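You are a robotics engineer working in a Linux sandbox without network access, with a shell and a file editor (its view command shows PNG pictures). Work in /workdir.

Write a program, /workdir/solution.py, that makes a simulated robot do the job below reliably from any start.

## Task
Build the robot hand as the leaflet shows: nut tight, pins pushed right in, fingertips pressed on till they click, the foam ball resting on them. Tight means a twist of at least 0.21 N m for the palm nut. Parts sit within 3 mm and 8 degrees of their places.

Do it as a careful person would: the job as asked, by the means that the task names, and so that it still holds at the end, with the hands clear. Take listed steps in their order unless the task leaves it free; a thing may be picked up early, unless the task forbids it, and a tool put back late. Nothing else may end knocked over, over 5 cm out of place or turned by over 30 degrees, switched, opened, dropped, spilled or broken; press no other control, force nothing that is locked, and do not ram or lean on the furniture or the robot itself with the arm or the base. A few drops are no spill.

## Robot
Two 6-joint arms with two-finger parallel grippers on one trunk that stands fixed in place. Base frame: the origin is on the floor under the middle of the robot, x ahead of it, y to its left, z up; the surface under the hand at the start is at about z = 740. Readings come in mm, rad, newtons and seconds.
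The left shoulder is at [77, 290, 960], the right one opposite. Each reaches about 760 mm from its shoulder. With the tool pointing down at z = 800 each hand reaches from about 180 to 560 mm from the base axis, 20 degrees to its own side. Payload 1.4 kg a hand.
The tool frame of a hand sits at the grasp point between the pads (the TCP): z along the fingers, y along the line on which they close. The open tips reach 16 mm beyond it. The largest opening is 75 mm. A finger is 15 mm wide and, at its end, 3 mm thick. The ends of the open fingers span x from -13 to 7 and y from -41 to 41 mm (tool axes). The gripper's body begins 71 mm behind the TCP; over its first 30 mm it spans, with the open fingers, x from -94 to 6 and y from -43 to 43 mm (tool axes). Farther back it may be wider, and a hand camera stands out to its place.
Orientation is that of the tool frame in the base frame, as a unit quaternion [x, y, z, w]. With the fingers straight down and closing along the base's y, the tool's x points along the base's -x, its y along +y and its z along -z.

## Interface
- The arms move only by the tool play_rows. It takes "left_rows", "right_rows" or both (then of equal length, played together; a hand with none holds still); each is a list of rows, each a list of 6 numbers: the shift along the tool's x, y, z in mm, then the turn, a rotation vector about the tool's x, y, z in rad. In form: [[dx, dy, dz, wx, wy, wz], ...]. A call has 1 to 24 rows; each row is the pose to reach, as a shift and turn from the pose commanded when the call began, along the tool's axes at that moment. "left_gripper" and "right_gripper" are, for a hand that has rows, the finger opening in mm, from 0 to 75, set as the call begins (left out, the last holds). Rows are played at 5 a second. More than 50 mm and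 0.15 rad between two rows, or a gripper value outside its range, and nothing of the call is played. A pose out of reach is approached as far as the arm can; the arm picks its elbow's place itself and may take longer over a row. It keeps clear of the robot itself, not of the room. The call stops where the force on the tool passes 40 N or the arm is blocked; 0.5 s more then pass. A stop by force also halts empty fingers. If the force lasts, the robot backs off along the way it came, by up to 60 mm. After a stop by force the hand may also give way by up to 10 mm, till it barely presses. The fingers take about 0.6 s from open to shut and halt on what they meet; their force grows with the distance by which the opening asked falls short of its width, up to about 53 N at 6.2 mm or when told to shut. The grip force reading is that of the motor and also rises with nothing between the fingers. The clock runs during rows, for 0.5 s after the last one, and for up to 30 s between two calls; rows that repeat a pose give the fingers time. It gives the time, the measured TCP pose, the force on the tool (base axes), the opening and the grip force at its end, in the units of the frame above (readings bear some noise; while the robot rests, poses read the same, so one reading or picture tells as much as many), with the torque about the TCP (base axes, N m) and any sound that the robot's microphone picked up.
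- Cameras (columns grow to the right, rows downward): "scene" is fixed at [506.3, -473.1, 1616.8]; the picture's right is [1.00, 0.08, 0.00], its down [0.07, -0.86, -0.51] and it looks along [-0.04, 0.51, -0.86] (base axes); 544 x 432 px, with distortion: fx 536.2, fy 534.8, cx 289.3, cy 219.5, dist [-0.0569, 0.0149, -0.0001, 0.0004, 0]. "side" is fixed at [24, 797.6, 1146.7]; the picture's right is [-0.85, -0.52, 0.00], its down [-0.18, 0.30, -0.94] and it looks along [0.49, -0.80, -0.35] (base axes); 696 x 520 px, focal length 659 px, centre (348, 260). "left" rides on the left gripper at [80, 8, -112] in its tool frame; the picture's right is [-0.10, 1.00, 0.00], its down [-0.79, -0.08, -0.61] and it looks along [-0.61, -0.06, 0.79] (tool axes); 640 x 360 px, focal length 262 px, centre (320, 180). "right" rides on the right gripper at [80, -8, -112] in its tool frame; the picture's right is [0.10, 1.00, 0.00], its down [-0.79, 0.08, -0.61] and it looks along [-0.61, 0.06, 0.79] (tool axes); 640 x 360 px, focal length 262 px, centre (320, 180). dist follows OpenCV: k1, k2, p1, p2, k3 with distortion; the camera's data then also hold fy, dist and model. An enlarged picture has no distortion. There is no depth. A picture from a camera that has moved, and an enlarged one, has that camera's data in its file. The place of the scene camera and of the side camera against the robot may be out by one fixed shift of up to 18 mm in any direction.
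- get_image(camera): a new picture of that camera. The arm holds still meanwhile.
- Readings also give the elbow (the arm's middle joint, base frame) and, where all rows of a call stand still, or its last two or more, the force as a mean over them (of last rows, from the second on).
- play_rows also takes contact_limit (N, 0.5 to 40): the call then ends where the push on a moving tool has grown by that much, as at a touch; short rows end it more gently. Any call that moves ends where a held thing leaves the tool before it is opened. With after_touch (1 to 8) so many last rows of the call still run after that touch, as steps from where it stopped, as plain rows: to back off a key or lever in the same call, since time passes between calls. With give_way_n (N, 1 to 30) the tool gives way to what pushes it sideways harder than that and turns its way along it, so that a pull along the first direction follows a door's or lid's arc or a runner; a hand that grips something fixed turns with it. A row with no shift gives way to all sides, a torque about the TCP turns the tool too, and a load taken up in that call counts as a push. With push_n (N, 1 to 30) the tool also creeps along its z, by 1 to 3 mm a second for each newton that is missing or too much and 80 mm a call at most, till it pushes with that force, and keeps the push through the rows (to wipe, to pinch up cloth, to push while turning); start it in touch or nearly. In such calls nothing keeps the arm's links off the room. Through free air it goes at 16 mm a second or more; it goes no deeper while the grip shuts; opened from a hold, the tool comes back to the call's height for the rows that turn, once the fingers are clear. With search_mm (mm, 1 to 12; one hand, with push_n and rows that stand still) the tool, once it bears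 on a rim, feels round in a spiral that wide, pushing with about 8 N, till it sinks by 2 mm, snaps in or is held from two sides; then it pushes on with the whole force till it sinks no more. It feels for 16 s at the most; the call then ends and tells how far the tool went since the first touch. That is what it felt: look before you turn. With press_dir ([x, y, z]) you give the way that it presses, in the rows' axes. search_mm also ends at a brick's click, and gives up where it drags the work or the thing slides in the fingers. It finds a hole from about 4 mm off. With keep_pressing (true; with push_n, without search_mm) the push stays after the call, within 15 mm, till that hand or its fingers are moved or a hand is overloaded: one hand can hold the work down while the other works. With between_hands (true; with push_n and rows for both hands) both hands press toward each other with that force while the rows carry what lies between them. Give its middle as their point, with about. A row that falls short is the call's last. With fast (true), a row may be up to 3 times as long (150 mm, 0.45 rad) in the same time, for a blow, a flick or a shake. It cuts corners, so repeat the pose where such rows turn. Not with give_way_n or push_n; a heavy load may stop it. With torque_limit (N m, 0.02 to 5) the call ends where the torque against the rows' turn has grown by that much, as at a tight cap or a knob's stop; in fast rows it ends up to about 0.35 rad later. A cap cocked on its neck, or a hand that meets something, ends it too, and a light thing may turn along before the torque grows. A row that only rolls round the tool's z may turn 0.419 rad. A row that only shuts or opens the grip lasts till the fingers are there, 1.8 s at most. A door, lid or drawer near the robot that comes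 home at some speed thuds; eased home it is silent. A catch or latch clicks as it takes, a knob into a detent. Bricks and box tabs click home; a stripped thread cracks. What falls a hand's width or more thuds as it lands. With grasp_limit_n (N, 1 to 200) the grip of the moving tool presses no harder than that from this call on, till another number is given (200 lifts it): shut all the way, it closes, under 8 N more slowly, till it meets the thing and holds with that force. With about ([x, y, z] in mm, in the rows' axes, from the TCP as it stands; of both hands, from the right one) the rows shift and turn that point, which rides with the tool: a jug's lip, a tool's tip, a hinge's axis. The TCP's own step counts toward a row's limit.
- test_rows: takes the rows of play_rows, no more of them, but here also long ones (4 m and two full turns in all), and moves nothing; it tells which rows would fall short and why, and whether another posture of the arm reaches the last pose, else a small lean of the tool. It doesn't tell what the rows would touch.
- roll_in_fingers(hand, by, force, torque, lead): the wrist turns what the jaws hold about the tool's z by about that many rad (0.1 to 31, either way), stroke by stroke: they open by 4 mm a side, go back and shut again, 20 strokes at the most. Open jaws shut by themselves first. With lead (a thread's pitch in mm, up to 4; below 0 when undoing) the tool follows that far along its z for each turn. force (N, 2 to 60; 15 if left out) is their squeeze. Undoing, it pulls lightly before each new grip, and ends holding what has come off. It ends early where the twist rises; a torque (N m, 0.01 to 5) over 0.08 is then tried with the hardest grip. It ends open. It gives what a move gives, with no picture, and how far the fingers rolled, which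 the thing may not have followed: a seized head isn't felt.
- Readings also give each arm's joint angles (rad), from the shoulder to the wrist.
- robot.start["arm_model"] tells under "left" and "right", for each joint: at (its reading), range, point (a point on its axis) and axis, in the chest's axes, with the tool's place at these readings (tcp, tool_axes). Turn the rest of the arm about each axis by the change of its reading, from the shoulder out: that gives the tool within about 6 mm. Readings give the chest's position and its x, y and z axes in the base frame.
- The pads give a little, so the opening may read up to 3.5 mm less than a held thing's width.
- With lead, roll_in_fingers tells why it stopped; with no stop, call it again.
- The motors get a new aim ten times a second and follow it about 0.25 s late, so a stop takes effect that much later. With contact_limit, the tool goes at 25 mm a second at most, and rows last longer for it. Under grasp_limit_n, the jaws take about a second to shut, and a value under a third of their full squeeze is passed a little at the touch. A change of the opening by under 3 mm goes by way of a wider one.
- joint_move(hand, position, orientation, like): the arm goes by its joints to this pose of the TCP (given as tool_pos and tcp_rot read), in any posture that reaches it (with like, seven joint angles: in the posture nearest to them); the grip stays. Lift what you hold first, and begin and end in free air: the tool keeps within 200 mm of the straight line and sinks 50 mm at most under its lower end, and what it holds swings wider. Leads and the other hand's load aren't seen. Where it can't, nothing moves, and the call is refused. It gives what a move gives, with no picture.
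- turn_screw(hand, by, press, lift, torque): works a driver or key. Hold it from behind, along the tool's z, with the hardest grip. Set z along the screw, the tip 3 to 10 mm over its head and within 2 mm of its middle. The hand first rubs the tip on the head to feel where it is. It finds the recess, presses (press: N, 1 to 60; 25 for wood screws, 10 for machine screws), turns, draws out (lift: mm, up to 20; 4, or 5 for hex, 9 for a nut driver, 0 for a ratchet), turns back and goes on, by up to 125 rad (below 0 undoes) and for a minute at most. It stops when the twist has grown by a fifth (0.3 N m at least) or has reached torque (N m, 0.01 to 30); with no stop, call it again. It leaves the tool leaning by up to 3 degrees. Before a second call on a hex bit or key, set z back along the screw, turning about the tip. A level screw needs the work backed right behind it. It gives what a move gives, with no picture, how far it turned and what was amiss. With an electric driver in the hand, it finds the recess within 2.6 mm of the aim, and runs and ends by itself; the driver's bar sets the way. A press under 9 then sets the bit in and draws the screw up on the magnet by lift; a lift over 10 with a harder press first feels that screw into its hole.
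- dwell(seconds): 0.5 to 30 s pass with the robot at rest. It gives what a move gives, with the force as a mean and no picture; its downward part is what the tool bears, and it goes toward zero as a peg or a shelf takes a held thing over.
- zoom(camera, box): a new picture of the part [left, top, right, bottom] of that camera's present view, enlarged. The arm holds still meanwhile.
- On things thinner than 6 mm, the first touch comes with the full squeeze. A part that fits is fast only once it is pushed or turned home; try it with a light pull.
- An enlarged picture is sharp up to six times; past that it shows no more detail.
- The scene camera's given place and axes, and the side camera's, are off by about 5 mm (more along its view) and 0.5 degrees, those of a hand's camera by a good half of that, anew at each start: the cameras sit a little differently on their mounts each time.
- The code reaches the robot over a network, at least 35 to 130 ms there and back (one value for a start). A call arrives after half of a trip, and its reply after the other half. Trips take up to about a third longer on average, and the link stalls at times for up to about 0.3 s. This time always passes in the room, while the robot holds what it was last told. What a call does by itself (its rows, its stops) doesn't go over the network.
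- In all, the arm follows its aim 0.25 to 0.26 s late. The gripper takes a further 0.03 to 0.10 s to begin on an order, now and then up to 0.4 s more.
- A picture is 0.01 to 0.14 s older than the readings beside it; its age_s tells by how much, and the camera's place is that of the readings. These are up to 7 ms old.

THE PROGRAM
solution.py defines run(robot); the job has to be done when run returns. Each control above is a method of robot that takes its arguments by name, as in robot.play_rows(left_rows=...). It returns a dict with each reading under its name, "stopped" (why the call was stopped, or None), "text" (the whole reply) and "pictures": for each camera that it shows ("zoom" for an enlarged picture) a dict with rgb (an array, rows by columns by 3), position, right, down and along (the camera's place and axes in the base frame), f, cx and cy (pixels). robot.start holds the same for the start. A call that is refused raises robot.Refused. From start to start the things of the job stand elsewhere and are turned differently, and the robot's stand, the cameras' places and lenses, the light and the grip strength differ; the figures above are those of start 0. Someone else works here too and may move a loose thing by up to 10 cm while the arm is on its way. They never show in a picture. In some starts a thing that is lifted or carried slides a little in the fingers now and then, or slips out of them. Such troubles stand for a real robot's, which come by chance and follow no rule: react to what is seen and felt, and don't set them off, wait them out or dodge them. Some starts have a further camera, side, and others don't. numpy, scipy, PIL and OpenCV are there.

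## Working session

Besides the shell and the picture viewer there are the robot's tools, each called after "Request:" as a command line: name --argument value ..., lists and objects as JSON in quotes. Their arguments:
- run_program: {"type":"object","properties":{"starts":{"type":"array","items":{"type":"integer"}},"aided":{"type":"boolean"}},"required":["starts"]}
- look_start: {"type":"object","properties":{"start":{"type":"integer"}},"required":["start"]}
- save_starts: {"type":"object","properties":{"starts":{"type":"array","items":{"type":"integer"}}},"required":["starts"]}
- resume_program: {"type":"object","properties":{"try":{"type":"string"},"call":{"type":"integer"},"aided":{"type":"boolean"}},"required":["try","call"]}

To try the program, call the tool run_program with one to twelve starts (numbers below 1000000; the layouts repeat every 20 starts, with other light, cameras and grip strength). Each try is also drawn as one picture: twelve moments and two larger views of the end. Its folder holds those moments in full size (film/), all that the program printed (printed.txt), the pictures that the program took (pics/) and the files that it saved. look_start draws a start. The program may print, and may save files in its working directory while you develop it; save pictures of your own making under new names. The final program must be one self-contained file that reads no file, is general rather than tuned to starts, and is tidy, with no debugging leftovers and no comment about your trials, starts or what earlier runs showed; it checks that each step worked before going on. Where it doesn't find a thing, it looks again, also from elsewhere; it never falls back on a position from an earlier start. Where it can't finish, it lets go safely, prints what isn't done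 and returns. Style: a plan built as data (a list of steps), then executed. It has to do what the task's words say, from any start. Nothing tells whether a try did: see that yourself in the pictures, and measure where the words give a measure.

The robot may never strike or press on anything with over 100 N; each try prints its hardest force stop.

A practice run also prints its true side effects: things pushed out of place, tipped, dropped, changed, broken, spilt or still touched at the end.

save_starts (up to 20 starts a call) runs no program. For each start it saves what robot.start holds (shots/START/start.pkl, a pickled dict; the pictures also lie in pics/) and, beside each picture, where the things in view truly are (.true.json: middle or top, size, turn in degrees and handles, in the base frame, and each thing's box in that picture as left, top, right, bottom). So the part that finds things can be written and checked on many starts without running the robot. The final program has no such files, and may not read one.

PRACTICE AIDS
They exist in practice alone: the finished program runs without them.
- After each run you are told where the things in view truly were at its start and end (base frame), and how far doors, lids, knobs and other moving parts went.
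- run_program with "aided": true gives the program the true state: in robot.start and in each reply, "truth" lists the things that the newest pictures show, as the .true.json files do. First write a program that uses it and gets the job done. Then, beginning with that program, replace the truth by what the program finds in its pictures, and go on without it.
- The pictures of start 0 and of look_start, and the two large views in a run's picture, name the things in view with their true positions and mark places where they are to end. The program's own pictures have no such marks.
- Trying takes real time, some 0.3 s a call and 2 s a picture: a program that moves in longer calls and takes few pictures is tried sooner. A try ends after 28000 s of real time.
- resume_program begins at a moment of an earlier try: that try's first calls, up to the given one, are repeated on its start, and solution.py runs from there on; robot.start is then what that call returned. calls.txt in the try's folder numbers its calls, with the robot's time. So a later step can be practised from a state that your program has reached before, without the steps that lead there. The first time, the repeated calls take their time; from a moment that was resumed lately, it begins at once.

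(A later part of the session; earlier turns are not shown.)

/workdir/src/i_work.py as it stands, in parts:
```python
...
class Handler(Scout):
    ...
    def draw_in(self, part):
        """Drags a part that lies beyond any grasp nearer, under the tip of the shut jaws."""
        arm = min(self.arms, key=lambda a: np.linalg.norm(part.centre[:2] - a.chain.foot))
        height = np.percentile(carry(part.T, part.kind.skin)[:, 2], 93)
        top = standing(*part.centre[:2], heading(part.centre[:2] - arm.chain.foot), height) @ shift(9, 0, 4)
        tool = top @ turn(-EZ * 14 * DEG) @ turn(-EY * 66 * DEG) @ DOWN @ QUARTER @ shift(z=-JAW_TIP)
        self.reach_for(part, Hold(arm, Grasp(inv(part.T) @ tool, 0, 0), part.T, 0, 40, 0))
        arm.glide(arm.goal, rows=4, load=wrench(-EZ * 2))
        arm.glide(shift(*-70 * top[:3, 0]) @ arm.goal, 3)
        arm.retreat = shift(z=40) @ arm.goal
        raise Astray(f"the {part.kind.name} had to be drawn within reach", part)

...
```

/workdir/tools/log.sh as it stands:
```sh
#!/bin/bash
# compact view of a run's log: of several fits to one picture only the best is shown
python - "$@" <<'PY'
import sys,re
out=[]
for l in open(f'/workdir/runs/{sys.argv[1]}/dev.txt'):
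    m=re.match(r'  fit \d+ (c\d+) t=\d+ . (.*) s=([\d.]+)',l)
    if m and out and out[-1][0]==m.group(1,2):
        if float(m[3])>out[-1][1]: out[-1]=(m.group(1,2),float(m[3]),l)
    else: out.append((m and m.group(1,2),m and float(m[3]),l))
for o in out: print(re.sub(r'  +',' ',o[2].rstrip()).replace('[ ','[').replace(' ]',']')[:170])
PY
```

```bash
cd /workdir && sed -i 's/turn(-EY \* 66 \* DEG) @ DOWN @ QUARTER/turn(-EY * 68 * DEG) @ DOWN @ QUARTER/' src/i_work.py
```

```text
(no output)
```

Request:
run_program --starts '[41,42,43,45,46,47,29,32,35,37]'

```text
start 41: the program ran to its end; ended at 907 s after 707 calls; force stops 0; side effects: bh nut is still touched; picture: runs/024_start41/film.png
truly, at the start (base frame, mm): wrist base middle [464.0, 92.0, 787.0], turned 76.0 degrees; palm plate middle [667.0, 316.0, 755.0], turned 132.0 degrees; finger motor middle [597.0, -92.0, 764.0], turned -58.0 degrees; robot finger middle [521.0, -202.0, 795.0], turned -32.0 degrees; knuckle pin middle [395.0, -14.0, 748.0], turned -158.0 degrees; finger motor middle [585.0, -6.0, 764.0], turned 117.0 degrees; robot finger middle [489.0, -253.0, 795.0], turned -32.0 degrees; knuckle pin middle [346.0, -34.0, 748.0], turned -135.0 degrees; finger motor middle [797.0, 188.0, 764.0], turned -94.0 degrees; robot finger middle [457.0, -304.0, 795.0], turned -32.0 degrees; knuckle pin middle [359.0, -106.0, 748.0], turned -120.0 degrees; small foam ball middle [370.0, -342.0, 765.0], turned -50.0 degrees; fingertip middle [661.0, -91.0, 750.0], turned 11.0 degrees; fingertip middle [534.0, -58.0, 750.0], turned -104.0 degrees; fingertip middle [422.0, -183.0, 750.0], turned -85.0 degrees; palm nut middle [597.0, 188.0, 747.0], turned 158.0 degrees
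truly, at the end (base frame, mm): wrist base middle [323.0, -16.0, 787.0], turned 76.0 degrees; palm plate middle [312.0, -14.0, 827.0], turned 77.0 degrees; finger motor middle [329.0, -38.0, 794.0], turned 3.0 degrees; robot finger middle [521.0, -202.0, 795.0], turned -32.0 degrees; knuckle pin middle [449.0, -62.0, 748.0], turned 150.0 degrees; finger motor middle [300.0, -11.0, 794.0], turned 99.0 degrees; robot finger middle [489.0, -253.0, 795.0], turned -32.0 degrees; knuckle pin middle [468.0, -125.0, 748.0], turned -60.0 degrees; finger motor middle [338.0, 1.0, 794.0], turned -17.0 degrees; robot finger middle [457.0, -304.0, 795.0], turned -32.0 degrees; knuckle pin middle [361.0, -250.0, 748.0], turned -61.0 degrees; small foam ball middle [370.0, -342.0, 765.0], turned -50.0 degrees; fingertip middle [661.0, -91.0, 750.0], turned 11.0 degrees; fingertip middle [534.0, -58.0, 750.0], turned -104.0 degrees; fingertip middle [422.0, -183.0, 750.0], turned -85.0 degrees; palm nut middle [103.0, 539.0, 1019.0], turned -129.0 degrees
stand the wrist base within reach: the motor had to be drawn within reach
stand the wrist base within reach: the motor had to be drawn within reach
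put the palm nut on the palm plate: the palm nut does not go in
put the palm nut on the palm plate: out of the left arm's reach
put the palm nut on the palm plate: the palm nut is not where it was
put the palm nut on the palm plate: not to be found: palm nut
put the palm nut on the palm plate: the palm nut does not go in
put the palm nut on the palm plate: the palm nut is not where it was
put the palm nut on the palm plate: not to be found: palm nut
FAILED at put the palm nut on the palm plate

start 42: the program ran to its end; ended at 1191 s after 891 calls; force stops 0; side effects: bh nut is still touched; picture: runs/024_start42/film.png
truly, at the start (base frame, mm): wrist base middle [423.0, 139.0, 787.0], turned -9.0 degrees; palm plate middle [344.0, 365.0, 755.0], turned 69.0 degrees; finger motor middle [512.0, -29.0, 764.0], turned -57.0 degrees; robot finger middle [589.0, -156.0, 795.0], turned -5.0 degrees; knuckle pin middle [389.0, -74.0, 748.0], turned -91.0 degrees; finger motor middle [637.0, 0.0, 764.0], turned -120.0 degrees; robot finger middle [584.0, -216.0, 795.0], turned -5.0 degrees; knuckle pin middle [401.0, -125.0, 748.0], turned -80.0 degrees; finger motor middle [564.0, 465.0, 764.0], turned 179.0 degrees; robot finger middle [579.0, -276.0, 795.0], turned -5.0 degrees; knuckle pin middle [323.0, -137.0, 748.0], turned -90.0 degrees; small foam ball middle [476.0, -296.0, 766.0], turned -99.0 degrees; fingertip middle [526.0, 88.0, 750.0], turned 65.0 degrees; fingertip middle [361.0, -4.0, 750.0], turned -97.0 degrees; fingertip middle [522.0, -179.0, 750.0], turned -120.0 degrees; palm nut middle [548.0, 335.0, 747.0], turned -57.0 degrees
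truly, at the end (base frame, mm): wrist base middle [93.0, 521.0, 939.0], turned -127.0 degrees; palm plate middle [100.0, 512.0, 979.0], turned -126.0 degrees; finger motor middle [111.0, 506.0, 946.0], turned 176.0 degrees; robot finger middle [589.0, -156.0, 795.0], turned -5.0 degrees; knuckle pin middle [389.0, -74.0, 748.0], turned -91.0 degrees; finger motor middle [72.0, 511.0, 945.0], turned 91.0 degrees; robot finger middle [584.0, -216.0, 795.0], turned -5.0 degrees; knuckle pin middle [401.0, -125.0, 748.0], turned -80.0 degrees; finger motor middle [96.0, 543.0, 948.0], turned 145.0 degrees; robot finger middle [579.0, -276.0, 795.0], turned -5.0 degrees; knuckle pin middle [323.0, -137.0, 748.0], turned -90.0 degrees; small foam ball middle [476.0, -296.0, 766.0], turned -99.0 degrees; fingertip middle [526.0, 88.0, 750.0], turned 65.0 degrees; fingertip middle [305.0, -76.0, 750.0], turned -99.0 degrees; fingertip middle [522.0, -179.0, 750.0], turned -120.0 degrees; palm nut middle [92.0, 518.0, 987.0], turned -114.0 degrees
take the arms' bearings there: the right hand does not see the wrist base
put the palm nut on the palm plate: the palm nut does not go in
put the palm nut on the palm plate: the left arm fell short
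put the palm nut on the palm plate: the palm nut does not go in
put the palm nut on the palm plate: the palm nut does not go in
put the palm nut on the palm plate: the palm nut is not where it was
put the palm nut on the palm plate: not to be found: palm nut
put the palm nut on the palm plate: the hand that is being built is not where it was
FAILED at put the palm nut on the palm plate

start 43: the program crashed; ended at 580 s after 441 calls; force stops 0; side effects: bh nut is still touched; picture: runs/024_start43/film.png
truly, at the start (base frame, mm): wrist base middle [521.0, 89.0, 787.0], turned -135.0 degrees; palm plate middle [330.0, 108.0, 755.0], turned -100.0 degrees; finger motor middle [466.0, -68.0, 764.0], turned -5.0 degrees; robot finger middle [606.0, -104.0, 795.0], turned -14.0 degrees; knuckle pin middle [362.0, -85.0, 748.0], turned -93.0 degrees; finger motor middle [576.0, 218.0, 764.0], turned 110.0 degrees; robot finger middle [592.0, -163.0, 795.0], turned -14.0 degrees; knuckle pin middle [285.0, -134.0, 748.0], turned -107.0 degrees; finger motor middle [573.0, 313.0, 764.0], turned -135.0 degrees; robot finger middle [578.0, -221.0, 795.0], turned -14.0 degrees; knuckle pin middle [314.0, -214.0, 748.0], turned -92.0 degrees; small foam ball middle [476.0, -273.0, 765.0], turned -4.0 degrees; fingertip middle [421.0, -68.0, 750.0], turned -68.0 degrees; fingertip middle [407.0, 5.0, 750.0], turned -103.0 degrees; fingertip middle [513.0, -93.0, 750.0], turned -78.0 degrees; palm nut middle [471.0, 352.0, 747.0], turned 123.0 degrees
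truly, at the end (base frame, mm): wrist base middle [334.0, 80.0, 787.0], turned -125.0 degrees; palm plate middle [342.0, 74.0, 827.0], turned -125.0 degrees; finger motor middle [335.0, 103.0, 794.0], turned 90.0 degrees; robot finger middle [606.0, -104.0, 795.0], turned -14.0 degrees; knuckle pin middle [362.0, -85.0, 748.0], turned -93.0 degrees; finger motor middle [312.0, 70.0, 794.0], turned 147.0 degrees; robot finger middle [592.0, -163.0, 795.0], turned -14.0 degrees; knuckle pin middle [285.0, -134.0, 748.0], turned -107.0 degrees; finger motor middle [352.0, 67.0, 794.0], turned 128.0 degrees; robot finger middle [578.0, -221.0, 795.0], turned -14.0 degrees; knuckle pin middle [314.0, -214.0, 748.0], turned -92.0 degrees; small foam ball middle [476.0, -273.0, 765.0], turned -4.0 degrees; fingertip middle [421.0, -68.0, 750.0], turned -68.0 degrees; fingertip middle [407.0, 5.0, 750.0], turned -103.0 degrees; fingertip middle [513.0, -93.0, 750.0], turned -78.0 degrees; palm nut middle [429.0, 157.0, 1045.0], turned 98.0 degrees
put the palm nut on the palm plate: the palm nut does not go in
put the palm nut on the palm plate: the palm nut is not where it was
put the palm nut on the palm plate: not to be found: palm nut
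put the palm nut on the palm plate: the palm nut is not where it was
Traceback (most recent call last):
  File "solution.py", line 3, in run
    def run(robot): dev_run(robot)
                    ~~~~~~~^^^^^^^
  File "/workdir/tools/dev.py", line 104, in dev_run
    try: sb=w.work()
            ~~~~~~^^
  File "/workdir/src/j_plan.py", line 232, in work
    self.recover(setback)
    ~~~~~~~~~~~~^^^^^^^^^
  File "/workdir/tools/dev.py", line 102, in recover
    def recover(self,sb): dlog('!!! setback',sb,' < '.join(f.name for f in traceback.extract_tb(sb.__traceback__)[::-1])); return rec(self,sb)
                                                                                                                                  ~~~^^^^^^^^^
  File "/workdir/src/j_plan.py", line 218, in recover
    self.bench.parts.remove(setback.part)
    ~~~~~~~~~~~~~~~~~~~~~~~^^^^^^^^^^^^^^
ValueError: list.remove(x): x not in list

start 45: the program crashed; ended at 581 s after 448 calls; force stops 0; side effects: bh nut is still touched; picture: runs/024_start45/film.png
truly, at the start (base frame, mm): wrist base middle [571.0, -15.0, 787.0], turned -55.0 degrees; palm plate middle [376.0, 198.0, 755.0], turned 140.0 degrees; finger motor middle [648.0, 182.0, 764.0], turned 172.0 degrees; robot finger middle [544.0, -192.0, 795.0], turned 9.0 degrees; knuckle pin middle [368.0, 2.0, 748.0], turned -89.0 degrees; finger motor middle [594.0, 189.0, 764.0], turned -28.0 degrees; robot finger middle [553.0, -252.0, 795.0], turned 9.0 degrees; knuckle pin middle [350.0, -141.0, 748.0], turned -69.0 degrees; finger motor middle [668.0, 287.0, 764.0], turned -87.0 degrees; robot finger middle [562.0, -311.0, 795.0], turned 9.0 degrees; knuckle pin middle [436.0, -241.0, 748.0],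 turned -115.0 degrees; small foam ball middle [343.0, -316.0, 766.0], turned -123.0 degrees; fingertip middle [449.0, -54.0, 750.0], turned -179.0 degrees; fingertip middle [444.0, -108.0, 750.0], turned -64.0 degrees; fingertip middle [384.0, -208.0, 750.0], turned -90.0 degrees; palm nut middle [453.0, 447.0, 747.0], turned -150.0 degrees
truly, at the end (base frame, mm): wrist base middle [350.0, 6.0, 787.0], turned -5.0 degrees; palm plate middle [341.0, 2.0, 827.0], turned 115.0 degrees; finger motor middle [369.0, -7.0, 794.0], turned 129.0 degrees; robot finger middle [544.0, -192.0, 795.0], turned 9.0 degrees; knuckle pin middle [477.0, 75.0, 748.0], turned -120.0 degrees; finger motor middle [329.0, -3.0, 794.0], turned 10.0 degrees; robot finger middle [553.0, -252.0, 795.0], turned 9.0 degrees; knuckle pin middle [350.0, -141.0, 748.0], turned -69.0 degrees; finger motor middle [352.0, 29.0, 794.0], turned -150.0 degrees; robot finger middle [562.0, -311.0, 795.0], turned 9.0 degrees; knuckle pin middle [436.0, -241.0, 748.0], turned -115.0 degrees; small foam ball middle [343.0, -316.0, 766.0], turned -123.0 degrees; fingertip middle [449.0, -54.0, 750.0], turned -179.0 degrees; fingertip middle [444.0, -108.0, 750.0], turned -64.0 degrees; fingertip middle [384.0, -208.0, 750.0], turned -90.0 degrees; palm nut middle [446.0, 151.0, 1044.0], turned 162.0 degrees
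put the palm nut on the palm plate: the palm nut does not go in
put the palm nut on the palm plate: the palm nut is not where it was
put the palm nut on the palm plate: not to be found: palm nut
put the palm nut on the palm plate: the palm nut is not where it was
Traceback (most recent call last):
  File "solution.py", line 3, in run
    def run(robot): dev_run(robot)
                    ~~~~~~~^^^^^^^
  File "/workdir/tools/dev.py", line 104, in dev_run
    try: sb=w.work()
            ~~~~~~^^
  File "/workdir/src/j_plan.py", line 232, in work
    self.recover(setback)
    ~~~~~~~~~~~~^^^^^^^^^
  File "/workdir/tools/dev.py", line 102, in recover
    def recover(self,sb): dlog('!!! setback',sb,' < '.join(f.name for f in traceback.extract_tb(sb.__traceback__)[::-1])); return rec(self,sb)
                                                                                                                                  ~~~^^^^^^^^^
  File "/workdir/src/j_plan.py", line 218, in recover
    self.bench.parts.remove(setback.part)
    ~~~~~~~~~~~~~~~~~~~~~~~^^^^^^^^^^^^^^
ValueError: list.remove(x): x not in list

start 46: the program crashed; ended at 543 s after 414 calls; force stops 0; side effects: bh nut is still touched; picture: runs/024_start46/film.png
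truly, at the start (base frame, mm): wrist base middle [476.0, 118.0, 787.0], turned 94.0 degrees; palm plate middle [450.0, 338.0, 755.0], turned -15.0 degrees; finger motor middle [615.0, 153.0, 764.0], turned -59.0 degrees; robot finger middle [606.0, 11.0, 795.0], turned 3.0 degrees; knuckle pin middle [369.0, -5.0, 748.0], turned -111.0 degrees; finger motor middle [528.0, 516.0, 764.0], turned 57.0 degrees; robot finger middle [608.0, -49.0, 795.0], turned 3.0 degrees; knuckle pin middle [361.0, -72.0, 748.0], turned -93.0 degrees; finger motor middle [291.0, 191.0, 764.0], turned -85.0 degrees; robot finger middle [611.0, -109.0, 795.0], turned 3.0 degrees; knuckle pin middle [295.0, -68.0, 748.0], turned -86.0 degrees; small foam ball middle [554.0, -219.0, 765.0], turned 58.0 degrees; fingertip middle [570.0, 96.0, 750.0], turned -70.0 degrees; fingertip middle [315.0, 15.0, 750.0], turned -90.0 degrees; fingertip middle [434.0, -41.0, 750.0], turned 160.0 degrees; palm nut middle [328.0, 406.0, 747.0], turned -103.0 degrees
truly, at the end (base frame, mm): wrist base middle [357.0, 115.0, 787.0], turned 34.0 degrees; palm plate middle [368.0, 115.0, 827.0], turned -85.0 degrees; finger motor middle [344.0, 134.0, 794.0], turned -97.0 degrees; robot finger middle [606.0, 11.0, 795.0], turned 3.0 degrees; knuckle pin middle [369.0, -5.0, 748.0], turned -111.0 degrees; finger motor middle [380.0, 116.0, 794.0], turned -87.0 degrees; robot finger middle [608.0, -49.0, 795.0], turned 3.0 degrees; knuckle pin middle [361.0, -72.0, 748.0], turned -93.0 degrees; finger motor middle [347.0, 94.0, 794.0], turned -144.0 degrees; robot finger middle [611.0, -109.0, 795.0], turned 3.0 degrees; knuckle pin middle [295.0, -68.0, 748.0], turned -86.0 degrees; small foam ball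 middle [554.0, -219.0, 765.0], turned 58.0 degrees; fingertip middle [570.0, 96.0, 750.0], turned -70.0 degrees; fingertip middle [315.0, 15.0, 750.0], turned -90.0 degrees; fingertip middle [434.0, -41.0, 750.0], turned 160.0 degrees; palm nut middle [435.0, 150.0, 1044.0], turned -140.0 degrees
put the palm nut on the palm plate: the palm nut does not go in
put the palm nut on the palm plate: the palm nut is not where it was
put the palm nut on the palm plate: not to be found: palm nut
put the palm nut on the palm plate: the palm nut is not where it was
Traceback (most recent call last):
  File "solution.py", line 3, in run
    def run(robot): dev_run(robot)
                    ~~~~~~~^^^^^^^
  File "/workdir/tools/dev.py", line 104, in dev_run
    try: sb=w.work()
            ~~~~~~^^
  File "/workdir/src/j_plan.py", line 232, in work
    self.recover(setback)
    ~~~~~~~~~~~~^^^^^^^^^
  File "/workdir/tools/dev.py", line 102, in recover
    def recover(self,sb): dlog('!!! setback',sb,' < '.join(f.name for f in traceback.extract_tb(sb.__traceback__)[::-1])); return rec(self,sb)
                                                                                                                                  ~~~^^^^^^^^^
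  File "/workdir/src/j_plan.py", line 218, in recover
    self.bench.parts.remove(setback.part)
    ~~~~~~~~~~~~~~~~~~~~~~~^^^^^^^^^^^^^^
ValueError: list.remove(x): x not in list

start 47: the program crashed; ended at 644 s after 512 calls; force stops 0; side effects: bh nut is still touched; picture: runs/024_start47/film.png
truly, at the start (base frame, mm): wrist base middle [251.0, 153.0, 787.0], turned 84.0 degrees; palm plate middle [325.0, 383.0, 755.0], turned -143.0 degrees; finger motor middle [562.0, 311.0, 764.0], turned -113.0 degrees; robot finger middle [505.0, 103.0, 795.0], turned 1.0 degrees; knuckle pin middle [388.0, 126.0, 748.0], turned -94.0 degrees; finger motor middle [423.0, 243.0, 764.0], turned -172.0 degrees; robot finger middle [505.0, 43.0, 795.0], turned 1.0 degrees; knuckle pin middle [371.0, 28.0, 748.0], turned -66.0 degrees; finger motor middle [467.0, 369.0, 764.0], turned 19.0 degrees; robot finger middle [506.0, -17.0, 795.0], turned 1.0 degrees; knuckle pin middle [254.0, -80.0, 748.0], turned -112.0 degrees; small foam ball middle [440.0, -258.0, 765.0], turned 68.0 degrees; fingertip middle [282.0, 29.0, 750.0], turned -81.0 degrees; fingertip middle [426.0, 61.0, 750.0], turned -114.0 degrees; fingertip middle [461.0, -109.0, 750.0], turned -125.0 degrees; palm nut middle [307.0, 551.0, 747.0], turned -132.0 degrees
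truly, at the end (base frame, mm): wrist base middle [345.0, 207.0, 787.0], turned 174.0 degrees; palm plate middle [344.0, 197.0, 827.0], turned 174.0 degrees; finger motor middle [366.0, 216.0, 794.0], turned -48.0 degrees; robot finger middle [505.0, 103.0, 795.0], turned 1.0 degrees; knuckle pin middle [404.0, -22.0, 748.0], turned -150.0 degrees; finger motor middle [326.0, 220.0, 794.0], turned 96.0 degrees; robot finger middle [505.0, 43.0, 795.0], turned 1.0 degrees; knuckle pin middle [371.0, 28.0, 748.0], turned -66.0 degrees; finger motor middle [343.0, 184.0, 794.0], turned -35.0 degrees; robot finger middle [506.0, -17.0, 795.0], turned 1.0 degrees; knuckle pin middle [254.0, -80.0, 748.0], turned -112.0 degrees; small foam ball middle [440.0, -258.0, 765.0], turned 68.0 degrees; fingertip middle [282.0, 29.0, 750.0], turned -81.0 degrees; fingertip middle [426.0, 61.0, 750.0], turned -114.0 degrees; fingertip middle [461.0, -109.0, 750.0], turned -125.0 degrees; palm nut middle [436.0, 138.0, 1050.0], turned 165.0 degrees
put the second motor on the wrist base: the left arm stopped in row 3 (left hand): the held thing left the tool; the commanded pose is now the measured one
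put the palm plate on the wrist base: the left arm stopped in row 10 (left hand): the held thing left the tool; the commanded pose is now the measured one
put the palm nut on the palm plate: the palm nut does not go in
put the palm nut on the palm plate: the palm nut is not where it was
put the palm nut on the palm plate: not to be found: palm nut
put the palm nut on the palm plate: the palm nut is not where it was
Traceback (most recent call last):
  File "solution.py", line 3, in run
    def run(robot): dev_run(robot)
                    ~~~~~~~^^^^^^^
  File "/workdir/tools/dev.py", line 104, in dev_run
    try: sb=w.work()
            ~~~~~~^^
  File "/workdir/src/j_plan.py", line 232, in work
    self.recover(setback)
    ~~~~~~~~~~~~^^^^^^^^^
  File "/workdir/tools/dev.py", line 102, in recover
    def recover(self,sb): dlog('!!! setback',sb,' < '.join(f.name for f in traceback.extract_tb(sb.__traceback__)[::-1])); return rec(self,sb)
                                                                                                                                  ~~~^^^^^^^^^
  File "/workdir/src/j_plan.py", line 218, in recover
    self.bench.parts.remove(setback.part)
    ~~~~~~~~~~~~~~~~~~~~~~~^^^^^^^^^^^^^^
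ValueError: list.remove(x): x not in list

start 29: the program crashed; ended at 545 s after 444 calls; force stops 0; side effects: bh nut is still touched; picture: runs/024_start29/film.png
truly, at the start (base frame, mm): wrist base middle [339.0, 145.0, 787.0], turned 147.0 degrees; palm plate middle [386.0, 508.0, 755.0], turned 149.0 degrees; finger motor middle [486.0, 97.0, 764.0], turned 39.0 degrees; robot finger middle [569.0, 37.0, 795.0], turned -1.0 degrees; knuckle pin middle [373.0, 28.0, 748.0], turned -101.0 degrees; finger motor middle [597.0, 144.0, 764.0], turned -131.0 degrees; robot finger middle [568.0, -23.0, 795.0], turned -1.0 degrees; knuckle pin middle [326.0, -21.0, 748.0], turned -121.0 degrees; finger motor middle [496.0, 297.0, 764.0], turned -61.0 degrees; robot finger middle [567.0, -83.0, 795.0], turned -1.0 degrees; knuckle pin middle [374.0, -108.0, 748.0], turned -101.0 degrees; small foam ball middle [422.0, -287.0, 765.0], turned -38.0 degrees; fingertip middle [508.0, 144.0, 750.0], turned -98.0 degrees; fingertip middle [441.0, -12.0, 750.0], turned -75.0 degrees; fingertip middle [489.0, -45.0, 750.0], turned -164.0 degrees; palm nut middle [521.0, 195.0, 747.0], turned 28.0 degrees
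truly, at the end (base frame, mm): wrist base middle [333.0, 137.0, 787.0], turned 87.0 degrees; palm plate middle [322.0, 137.0, 827.0], turned 86.0 degrees; finger motor middle [310.0, 138.0, 794.0], turned 82.0 degrees; robot finger middle [569.0, 37.0, 795.0], turned -1.0 degrees; knuckle pin middle [295.0, 24.0, 748.0], turned -100.0 degrees; finger motor middle [343.0, 116.0, 794.0], turned -162.0 degrees; robot finger middle [568.0, -23.0, 795.0], turned -1.0 degrees; knuckle pin middle [326.0, -21.0, 748.0], turned -121.0 degrees; finger motor middle [345.0, 156.0, 794.0], turned -9.0 degrees; robot finger middle [567.0, -83.0, 795.0], turned -1.0 degrees; knuckle pin middle [374.0, -108.0, 748.0], turned -101.0 degrees; small foam ball middle [422.0, -287.0, 765.0], turned -38.0 degrees; fingertip middle [508.0, 144.0, 750.0], turned -98.0 degrees; fingertip middle [441.0, -12.0, 750.0], turned -75.0 degrees; fingertip middle [489.0, -45.0, 750.0], turned -164.0 degrees; palm nut middle [450.0, 131.0, 1050.0], turned 27.0 degrees
stand the wrist base within reach: the pin is not where it was
put the palm nut on the palm plate: the palm nut does not go in
put the palm nut on the palm plate: the palm nut is not where it was
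put the palm nut on the palm plate: not to be found: palm nut
put the palm nut on the palm plate: the palm nut is not where it was
Traceback (most recent call last):
  File "solution.py", line 3, in run
    def run(robot): dev_run(robot)
                    ~~~~~~~^^^^^^^
  File "/workdir/tools/dev.py", line 104, in dev_run
    try: sb=w.work()
            ~~~~~~^^
  File "/workdir/src/j_plan.py", line 232, in work
    self.recover(setback)
    ~~~~~~~~~~~~^^^^^^^^^
  File "/workdir/tools/dev.py", line 102, in recover
    def recover(self,sb): dlog('!!! setback',sb,' < '.join(f.name for f in traceback.extract_tb(sb.__traceback__)[::-1])); return rec(self,sb)
                                                                                                                                  ~~~^^^^^^^^^
  File "/workdir/src/j_plan.py", line 218, in recover
    self.bench.parts.remove(setback.part)
    ~~~~~~~~~~~~~~~~~~~~~~~^^^^^^^^^^^^^^
ValueError: list.remove(x): x not in list

start 32: the program crashed; ended at 729 s after 535 calls; force stops 0; side effects: bh nut is still touched; picture: runs/024_start32/film.png
truly, at the start (base frame, mm): wrist base middle [493.0, 264.0, 787.0], turned -113.0 degrees; palm plate middle [296.0, 351.0, 755.0], turned 173.0 degrees; finger motor middle [260.0, 206.0, 764.0], turned -29.0 degrees; robot finger middle [524.0, -31.0, 795.0], turned 9.0 degrees; knuckle pin middle [234.0, 57.0, 748.0], turned -127.0 degrees; finger motor middle [476.0, 457.0, 764.0], turned 106.0 degrees; robot finger middle [534.0, -90.0, 795.0], turned 9.0 degrees; knuckle pin middle [417.0, -27.0, 748.0], turned -96.0 degrees; finger motor middle [327.0, 517.0, 764.0], turned -19.0 degrees; robot finger middle [544.0, -149.0, 795.0],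 turned 9.0 degrees; knuckle pin middle [254.0, -33.0, 748.0], turned -60.0 degrees; small foam ball middle [492.0, -254.0, 765.0], turned 153.0 degrees; fingertip middle [345.0, 25.0, 750.0], turned 47.0 degrees; fingertip middle [435.0, 66.0, 750.0], turned -4.0 degrees; fingertip middle [409.0, -112.0, 750.0], turned 174.0 degrees; palm nut middle [412.0, 586.0, 747.0], turned -15.0 degrees
truly, at the end (base frame, mm): wrist base middle [319.0, 73.0, 787.0], turned -164.0 degrees; palm plate middle [309.0, 75.0, 827.0], turned 76.0 degrees; finger motor middle [325.0, 51.0, 794.0], turned -29.0 degrees; robot finger middle [524.0, -31.0, 795.0], turned 9.0 degrees; knuckle pin middle [321.0, 220.0, 748.0], turned -90.0 degrees; finger motor middle [296.0, 79.0, 794.0], turned 59.0 degrees; robot finger middle [534.0, -90.0, 795.0], turned 9.0 degrees; knuckle pin middle [404.0, -32.0, 748.0], turned -60.0 degrees; finger motor middle [335.0, 90.0, 794.0], turned -20.0 degrees; robot finger middle [543.0, -149.0, 795.0], turned 9.0 degrees; knuckle pin middle [385.0, -221.0, 748.0], turned -60.0 degrees; small foam ball middle [492.0, -254.0, 765.0], turned 153.0 degrees; fingertip middle [364.0, -74.0, 750.0], turned 31.0 degrees; fingertip middle [435.0, 66.0, 750.0], turned -4.0 degrees; fingertip middle [409.0, -112.0, 750.0], turned 174.0 degrees; palm nut middle [434.0, 149.0, 1047.0], turned -92.0 degrees
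take the arms' bearings: the left hand does not see the wrist base
put the palm nut on the palm plate: the palm nut does not go in
put the palm nut on the palm plate: the palm nut is not where it was
put the palm nut on the palm plate: not to be found: palm nut
put the palm nut on the palm plate: the palm nut is not where it was
Traceback (most recent call last):
  File "solution.py", line 3, in run
    def run(robot): dev_run(robot)
                    ~~~~~~~^^^^^^^
  File "/workdir/tools/dev.py", line 104, in dev_run
    try: sb=w.work()
            ~~~~~~^^
  File "/workdir/src/j_plan.py", line 232, in work
    self.recover(setback)
    ~~~~~~~~~~~~^^^^^^^^^
  File "/workdir/tools/dev.py", line 102, in recover
    def recover(self,sb): dlog('!!! setback',sb,' < '.join(f.name for f in traceback.extract_tb(sb.__traceback__)[::-1])); return rec(self,sb)
                                                                                                                                  ~~~^^^^^^^^^
  File "/workdir/src/j_plan.py", line 218, in recover
    self.bench.parts.remove(setback.part)
    ~~~~~~~~~~~~~~~~~~~~~~~^^^^^^^^^^^^^^
ValueError: list.remove(x): x not in list

start 35: the program crashed; ended at 611 s after 474 calls; force stops 0; side effects: bh nut is still touched; picture: runs/024_start35/film.png
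truly, at the start (base frame, mm): wrist base middle [504.0, 109.0, 787.0], turned 5.0 degrees; palm plate middle [397.0, 320.0, 755.0], turned -180.0 degrees; finger motor middle [586.0, 434.0, 764.0], turned 79.0 degrees; robot finger middle [546.0, -89.0, 795.0], turned -23.0 degrees; knuckle pin middle [283.0, 7.0, 748.0], turned -59.0 degrees; finger motor middle [362.0, 442.0, 764.0], turned -80.0 degrees; robot finger middle [522.0, -145.0, 795.0], turned -23.0 degrees; knuckle pin middle [323.0, -86.0, 748.0], turned -79.0 degrees; finger motor middle [497.0, 209.0, 764.0], turned 67.0 degrees; robot finger middle [499.0, -200.0, 795.0], turned -23.0 degrees; knuckle pin middle [347.0, -22.0, 748.0], turned -100.0 degrees; small foam ball middle [356.0, -333.0, 765.0], turned -24.0 degrees; fingertip middle [534.0, 4.0, 750.0], turned 91.0 degrees; fingertip middle [497.0, 3.0, 750.0], turned -109.0 degrees; fingertip middle [399.0, -29.0, 750.0], turned -53.0 degrees; palm nut middle [463.0, 493.0, 747.0], turned -75.0 degrees
truly, at the end (base frame, mm): wrist base middle [341.0, 27.0, 787.0], turned -45.0 degrees; palm plate middle [330.0, 29.0, 827.0], turned 76.0 degrees; finger motor middle [319.0, 33.0, 794.0], turned 42.0 degrees; robot finger middle [546.0, -89.0, 795.0], turned -23.0 degrees; knuckle pin middle [280.0, -188.0, 748.0], turned -60.0 degrees; finger motor middle [357.0, 43.0, 794.0], turned -66.0 degrees; robot finger middle [522.0, -145.0, 795.0], turned -23.0 degrees; knuckle pin middle [323.0, -86.0, 748.0], turned -79.0 degrees; finger motor middle [347.0, 4.0, 794.0], turned 31.0 degrees; robot finger middle [499.0, -200.0, 795.0], turned -23.0 degrees; knuckle pin middle [342.0, -146.0, 748.0], turned -59.0 degrees; small foam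 ball middle [356.0, -333.0, 765.0], turned -24.0 degrees; fingertip middle [534.0, 4.0, 750.0], turned 91.0 degrees; fingertip middle [497.0, 3.0, 750.0], turned -109.0 degrees; fingertip middle [261.0, -82.0, 750.0], turned -106.0 degrees; palm nut middle [437.0, 145.0, 1046.0], turned -109.0 degrees
put the palm nut on the palm plate: the palm nut does not go in
put the palm nut on the palm plate: the palm nut is not where it was
put the palm nut on the palm plate: not to be found: palm nut
put the palm nut on the palm plate: the palm nut is not where it was
Traceback (most recent call last):
  File "solution.py", line 3, in run
    def run(robot): dev_run(robot)
                    ~~~~~~~^^^^^^^
  File "/workdir/tools/dev.py", line 104, in dev_run
    try: sb=w.work()
            ~~~~~~^^
  File "/workdir/src/j_plan.py", line 232, in work
    self.recover(setback)
    ~~~~~~~~~~~~^^^^^^^^^
  File "/workdir/tools/dev.py", line 102, in recover
    def recover(self,sb): dlog('!!! setback',sb,' < '.join(f.name for f in traceback.extract_tb(sb.__traceback__)[::-1])); return rec(self,sb)
                                                                                                                                  ~~~^^^^^^^^^
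  File "/workdir/src/j_plan.py", line 218, in recover
    self.bench.parts.remove(setback.part)
    ~~~~~~~~~~~~~~~~~~~~~~~^^^^^^^^^^^^^^
ValueError: list.remove(x): x not in list

start 37: the program ran to its end; ended at 835 s after 679 calls; force stops 0; side effects: bh nut is still touched; picture: runs/024_start37/film.png
truly, at the start (base frame, mm): wrist base middle [516.0, -12.0, 787.0], turned 176.0 degrees; palm plate middle [336.0, 208.0, 755.0], turned -105.0 degrees; finger motor middle [549.0, 288.0, 764.0], turned 38.0 degrees; robot finger middle [545.0, -149.0, 795.0], turned -10.0 degrees; knuckle pin middle [350.0, -18.0, 748.0], turned -89.0 degrees; finger motor middle [538.0, 214.0, 764.0], turned -2.0 degrees; robot finger middle [535.0, -209.0, 795.0], turned -10.0 degrees; knuckle pin middle [379.0, -157.0, 748.0], turned -59.0 degrees; finger motor middle [636.0, 194.0, 764.0], turned 14.0 degrees; robot finger middle [525.0, -268.0, 795.0], turned -10.0 degrees; knuckle pin middle [284.0, -122.0, 748.0], turned -104.0 degrees; small foam ball middle [296.0, -384.0, 765.0], turned 116.0 degrees; fingertip middle [419.0, -92.0, 750.0], turned 175.0 degrees; fingertip middle [450.0, -162.0, 750.0], turned -67.0 degrees; fingertip middle [364.0, -240.0, 750.0], turned -97.0 degrees; palm nut middle [620.0, 93.0, 747.0], turned 25.0 degrees
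truly, at the end (base frame, mm): wrist base middle [323.0, -5.0, 787.0], turned -164.0 degrees; palm plate middle [326.0, -15.0, 827.0], turned -164.0 degrees; finger motor middle [301.0, 1.0, 794.0], turned -24.0 degrees; robot finger middle [545.0, -149.0, 795.0], turned -10.0 degrees; knuckle pin middle [411.0, 104.0, 748.0], turned -120.0 degrees; finger motor middle [339.0, 12.0, 794.0], turned 98.0 degrees; robot finger middle [535.0, -209.0, 795.0], turned -10.0 degrees; knuckle pin middle [379.0, -157.0, 748.0], turned -59.0 degrees; finger motor middle [329.0, -27.0, 794.0], turned -34.0 degrees; robot finger middle [525.0, -268.0, 795.0], turned -10.0 degrees; knuckle pin middle [284.0, -122.0, 748.0], turned -104.0 degrees; small foam ball middle [296.0, -384.0, 765.0], turned 116.0 degrees; fingertip middle [419.0, -92.0, 750.0], turned 175.0 degrees; fingertip middle [450.0, -162.0, 750.0], turned -67.0 degrees; fingertip middle [364.0, -240.0, 750.0], turned -97.0 degrees; palm nut middle [102.0, 533.0, 1022.0], turned 128.0 degrees
put the palm nut on the palm plate: the palm nut does not go in
put the palm nut on the palm plate: the palm nut is not where it was
put the palm nut on the palm plate: the palm nut is not where it was
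put the palm nut on the palm plate: the palm nut does not go in
put the palm nut on the palm plate: the palm nut is not where it was
put the palm nut on the palm plate: the palm nut is not where it was
put the palm nut on the palm plate: the palm nut does not go in
FAILED at put the palm nut on the palm plate
```

```bash
cd /workdir; tools/log.sh 024_start46 | sed -n '/saved after put the palm plate/,$p' | cut -c1-150 | grep -v '^ press' | tail -32
```

```text
 fit 172 c284 t=405 l palm nut* s=0.69 n=132 d=[0.2 -0.1 0.4] r=[0.3 1.5 0.] z=123.4 tilt=[1.2 -0.2]
 fit 174 c285 t=405 l wrist base+4 s=0.67 n=1137 d=[-0.4 0.2 0.3] r=[0.2 -0.1 0.1] z=0.3 tilt=[-0.1 -0.2]
 fit 176 c287 t=406 l palm nut* s=0.72 n=131 d=[0. -0. -0.1] r=[0.1 0.1 -0.] z=107.0 tilt=[0.2 -0.4]
 fit 177 c288 t=406 l palm plate+4 s=0.64 n=548 d=[0.3 -0.4 -0.1] r=[-0.1 -0. 0.] z=72.1 tilt=[-0.3 -0.2]
 fit 178 c295 t=413 l palm nut* s=0.72 n=129 d=[0. 0. -0.] r=[0.5 1.8 -0.] z=86.6 tilt=[1.3 -0.7]
 fit 180 c297 t=416 l palm nut* s=0.69 n=129 d=[-0. -0. -0.] r=[-0.3 0.2 -0.] z=110.9 tilt=[2.4 -0.8]
 fit 182 c298 t=416 l wrist base+4 s=0.68 n=1167 d=[-0.2 -0.3 0.4] r=[0. -0.1 0.] z=0.4 tilt=[-0.1 -0.]
 fit 183 c302 t=419 l palm nut* s=0.70 n=130 d=[0. 0. -0.] r=[-0.2 -0. -0.] z=106.3 tilt=[-0.6 0.2]
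 fit 185 c303 t=419 l palm plate+4 s=0.67 n=564 d=[0.6 -0.3 -0.3] r=[0. -0.1 0.] z=72.0 tilt=[-0.3 -0.1]
 fit 186 c314 t=439 l palm nut* s=0.70 n=130 d=[-0. -0. 0.] r=[0.1 0.1 0.] z=113.5 tilt=[0.3 -0.6]
 fit 188 c315 t=439 l wrist base+4 s=0.65 n=1171 d=[0.9 0.8 0.5] r=[0.1 -0.1 0.2] z=0.5 tilt=[-0.1 -0.1]
 fit 190 c318 t=441 l palm nut* s=0.74 n=131 d=[0.3 -0.1 -0.7] r=[-0.4 -1.9 -0.1] z=103.9 tilt=[-2.2 0.3]
 fit 191 c319 t=441 l palm plate+4 s=0.67 n=554 d=[0.1 -0.3 -0.4] r=[-0.1 0. -0.] z=72.0 tilt=[-0.3 -0.1]
 fit 192 c326 t=448 l palm nut* s=0.75 n=129 d=[-0.1 0. -0.3] r=[0.1 0.4 0.1] z=86.3 tilt=[-0.2 -0.2]
 fit 195 c328 t=451 l palm nut* s=0.72 n=130 d=[0.3 -0.1 -0.4] r=[-0.1 -0.2 -0.] z=110.8 tilt=[0.7 -0.6]
 fit 196 c329 t=451 l wrist base+4 s=0.64 n=1161 d=[-0.3 -0.5 0.4] r=[0.1 -0.1 -0.1] z=0.4 tilt=[-0.1 -0.1]
 fit 198 c334 t=455 l palm nut* s=0.73 n=130 d=[0.3 -0.1 -0.3] r=[-0.1 -0.3 -0.] z=105.0 tilt=[-0.6 -0.2]
 fit 199 c335 t=455 l palm plate+4 s=0.65 n=550 d=[-0.2 -0.4 -0.3] r=[-0.1 -0. -0.] z=72.0 tilt=[-0.3 -0.1]
 fit 200 c346 t=474 l palm nut* s=0.71 n=130 d=[0.1 -0. -0.1] r=[0.1 0.1 0.] z=113.3 tilt=[0.4 -0.4]
 fit 202 c347 t=474 l wrist base+4 s=0.66 n=1173 d=[-0.1 -0.3 0.5] r=[0. -0.2 -0.] z=0.5 tilt=[-0.2 -0.]
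 fit 203 c349 t=476 l palm nut* s=0.71 n=129 d=[0. -0. -0.] r=[-0. -0.1 0.1] z=105.7 tilt=[-0.1 -0.1]
 fit 205 c350 t=476 l palm plate+4 s=0.66 n=554 d=[-0. -0.4 -0.3] r=[-0.1 0. -0.1] z=72.1 tilt=[-0.3 -0.]
!!! setback the palm nut does not go in insert < g < mount < work
 fit 206 c364 t=500 l palm nut* s=0.76 n=130 d=[-0. 0.1 -0.3] r=[0.1 -0.1 -0.4] z=149.9 tilt=[-5.8 2.6]
 fit 207 c366 t=501 l palm nut* s=0.12 n=142 d=[2.9 1.6 2.6] r=[-0.5 0. 2.2] z=152.5 tilt=[-5.9 2.8]
 fit 208 c367 t=501 l palm nut* s=0.12 n=150 d=[-3.3 0.9 1.5] r=[1.1 -1. 13.3] z=151.4 tilt=[-7.2 -0.]
!!! setback the palm nut is not where it was sight < sight < reach_for < pick < g < fetch < put_aside < recover < recover < work
!!! setback not to be found: palm nut muster < recover < recover < work
 fit 209 c410 t=540 l palm nut* s=0.75 n=129 d=[0.2 -0.2 -0.4] r=[0. 0.1 0.3] z=293.2 tilt=[-21.9 9.]
 fit 210 c412 t=541 l palm nut* s=0.30 n=147 d=[0.4 -0.4 -3.8] r=[-0.1 -0.2 -0.4] z=289.4 tilt=[-22. 9.3]
 fit 211 c413 t=541 l palm nut* s=0.33 n=123 d=[-2.5 0.6 18.1] r=[-2. -4.9 -0.8] z=311.6 tilt=[-26.1 11.2]
!!! setback the palm nut is not where it was sight < sight < reach_for < pick < g < fetch < put_aside < recover < recover < work
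```

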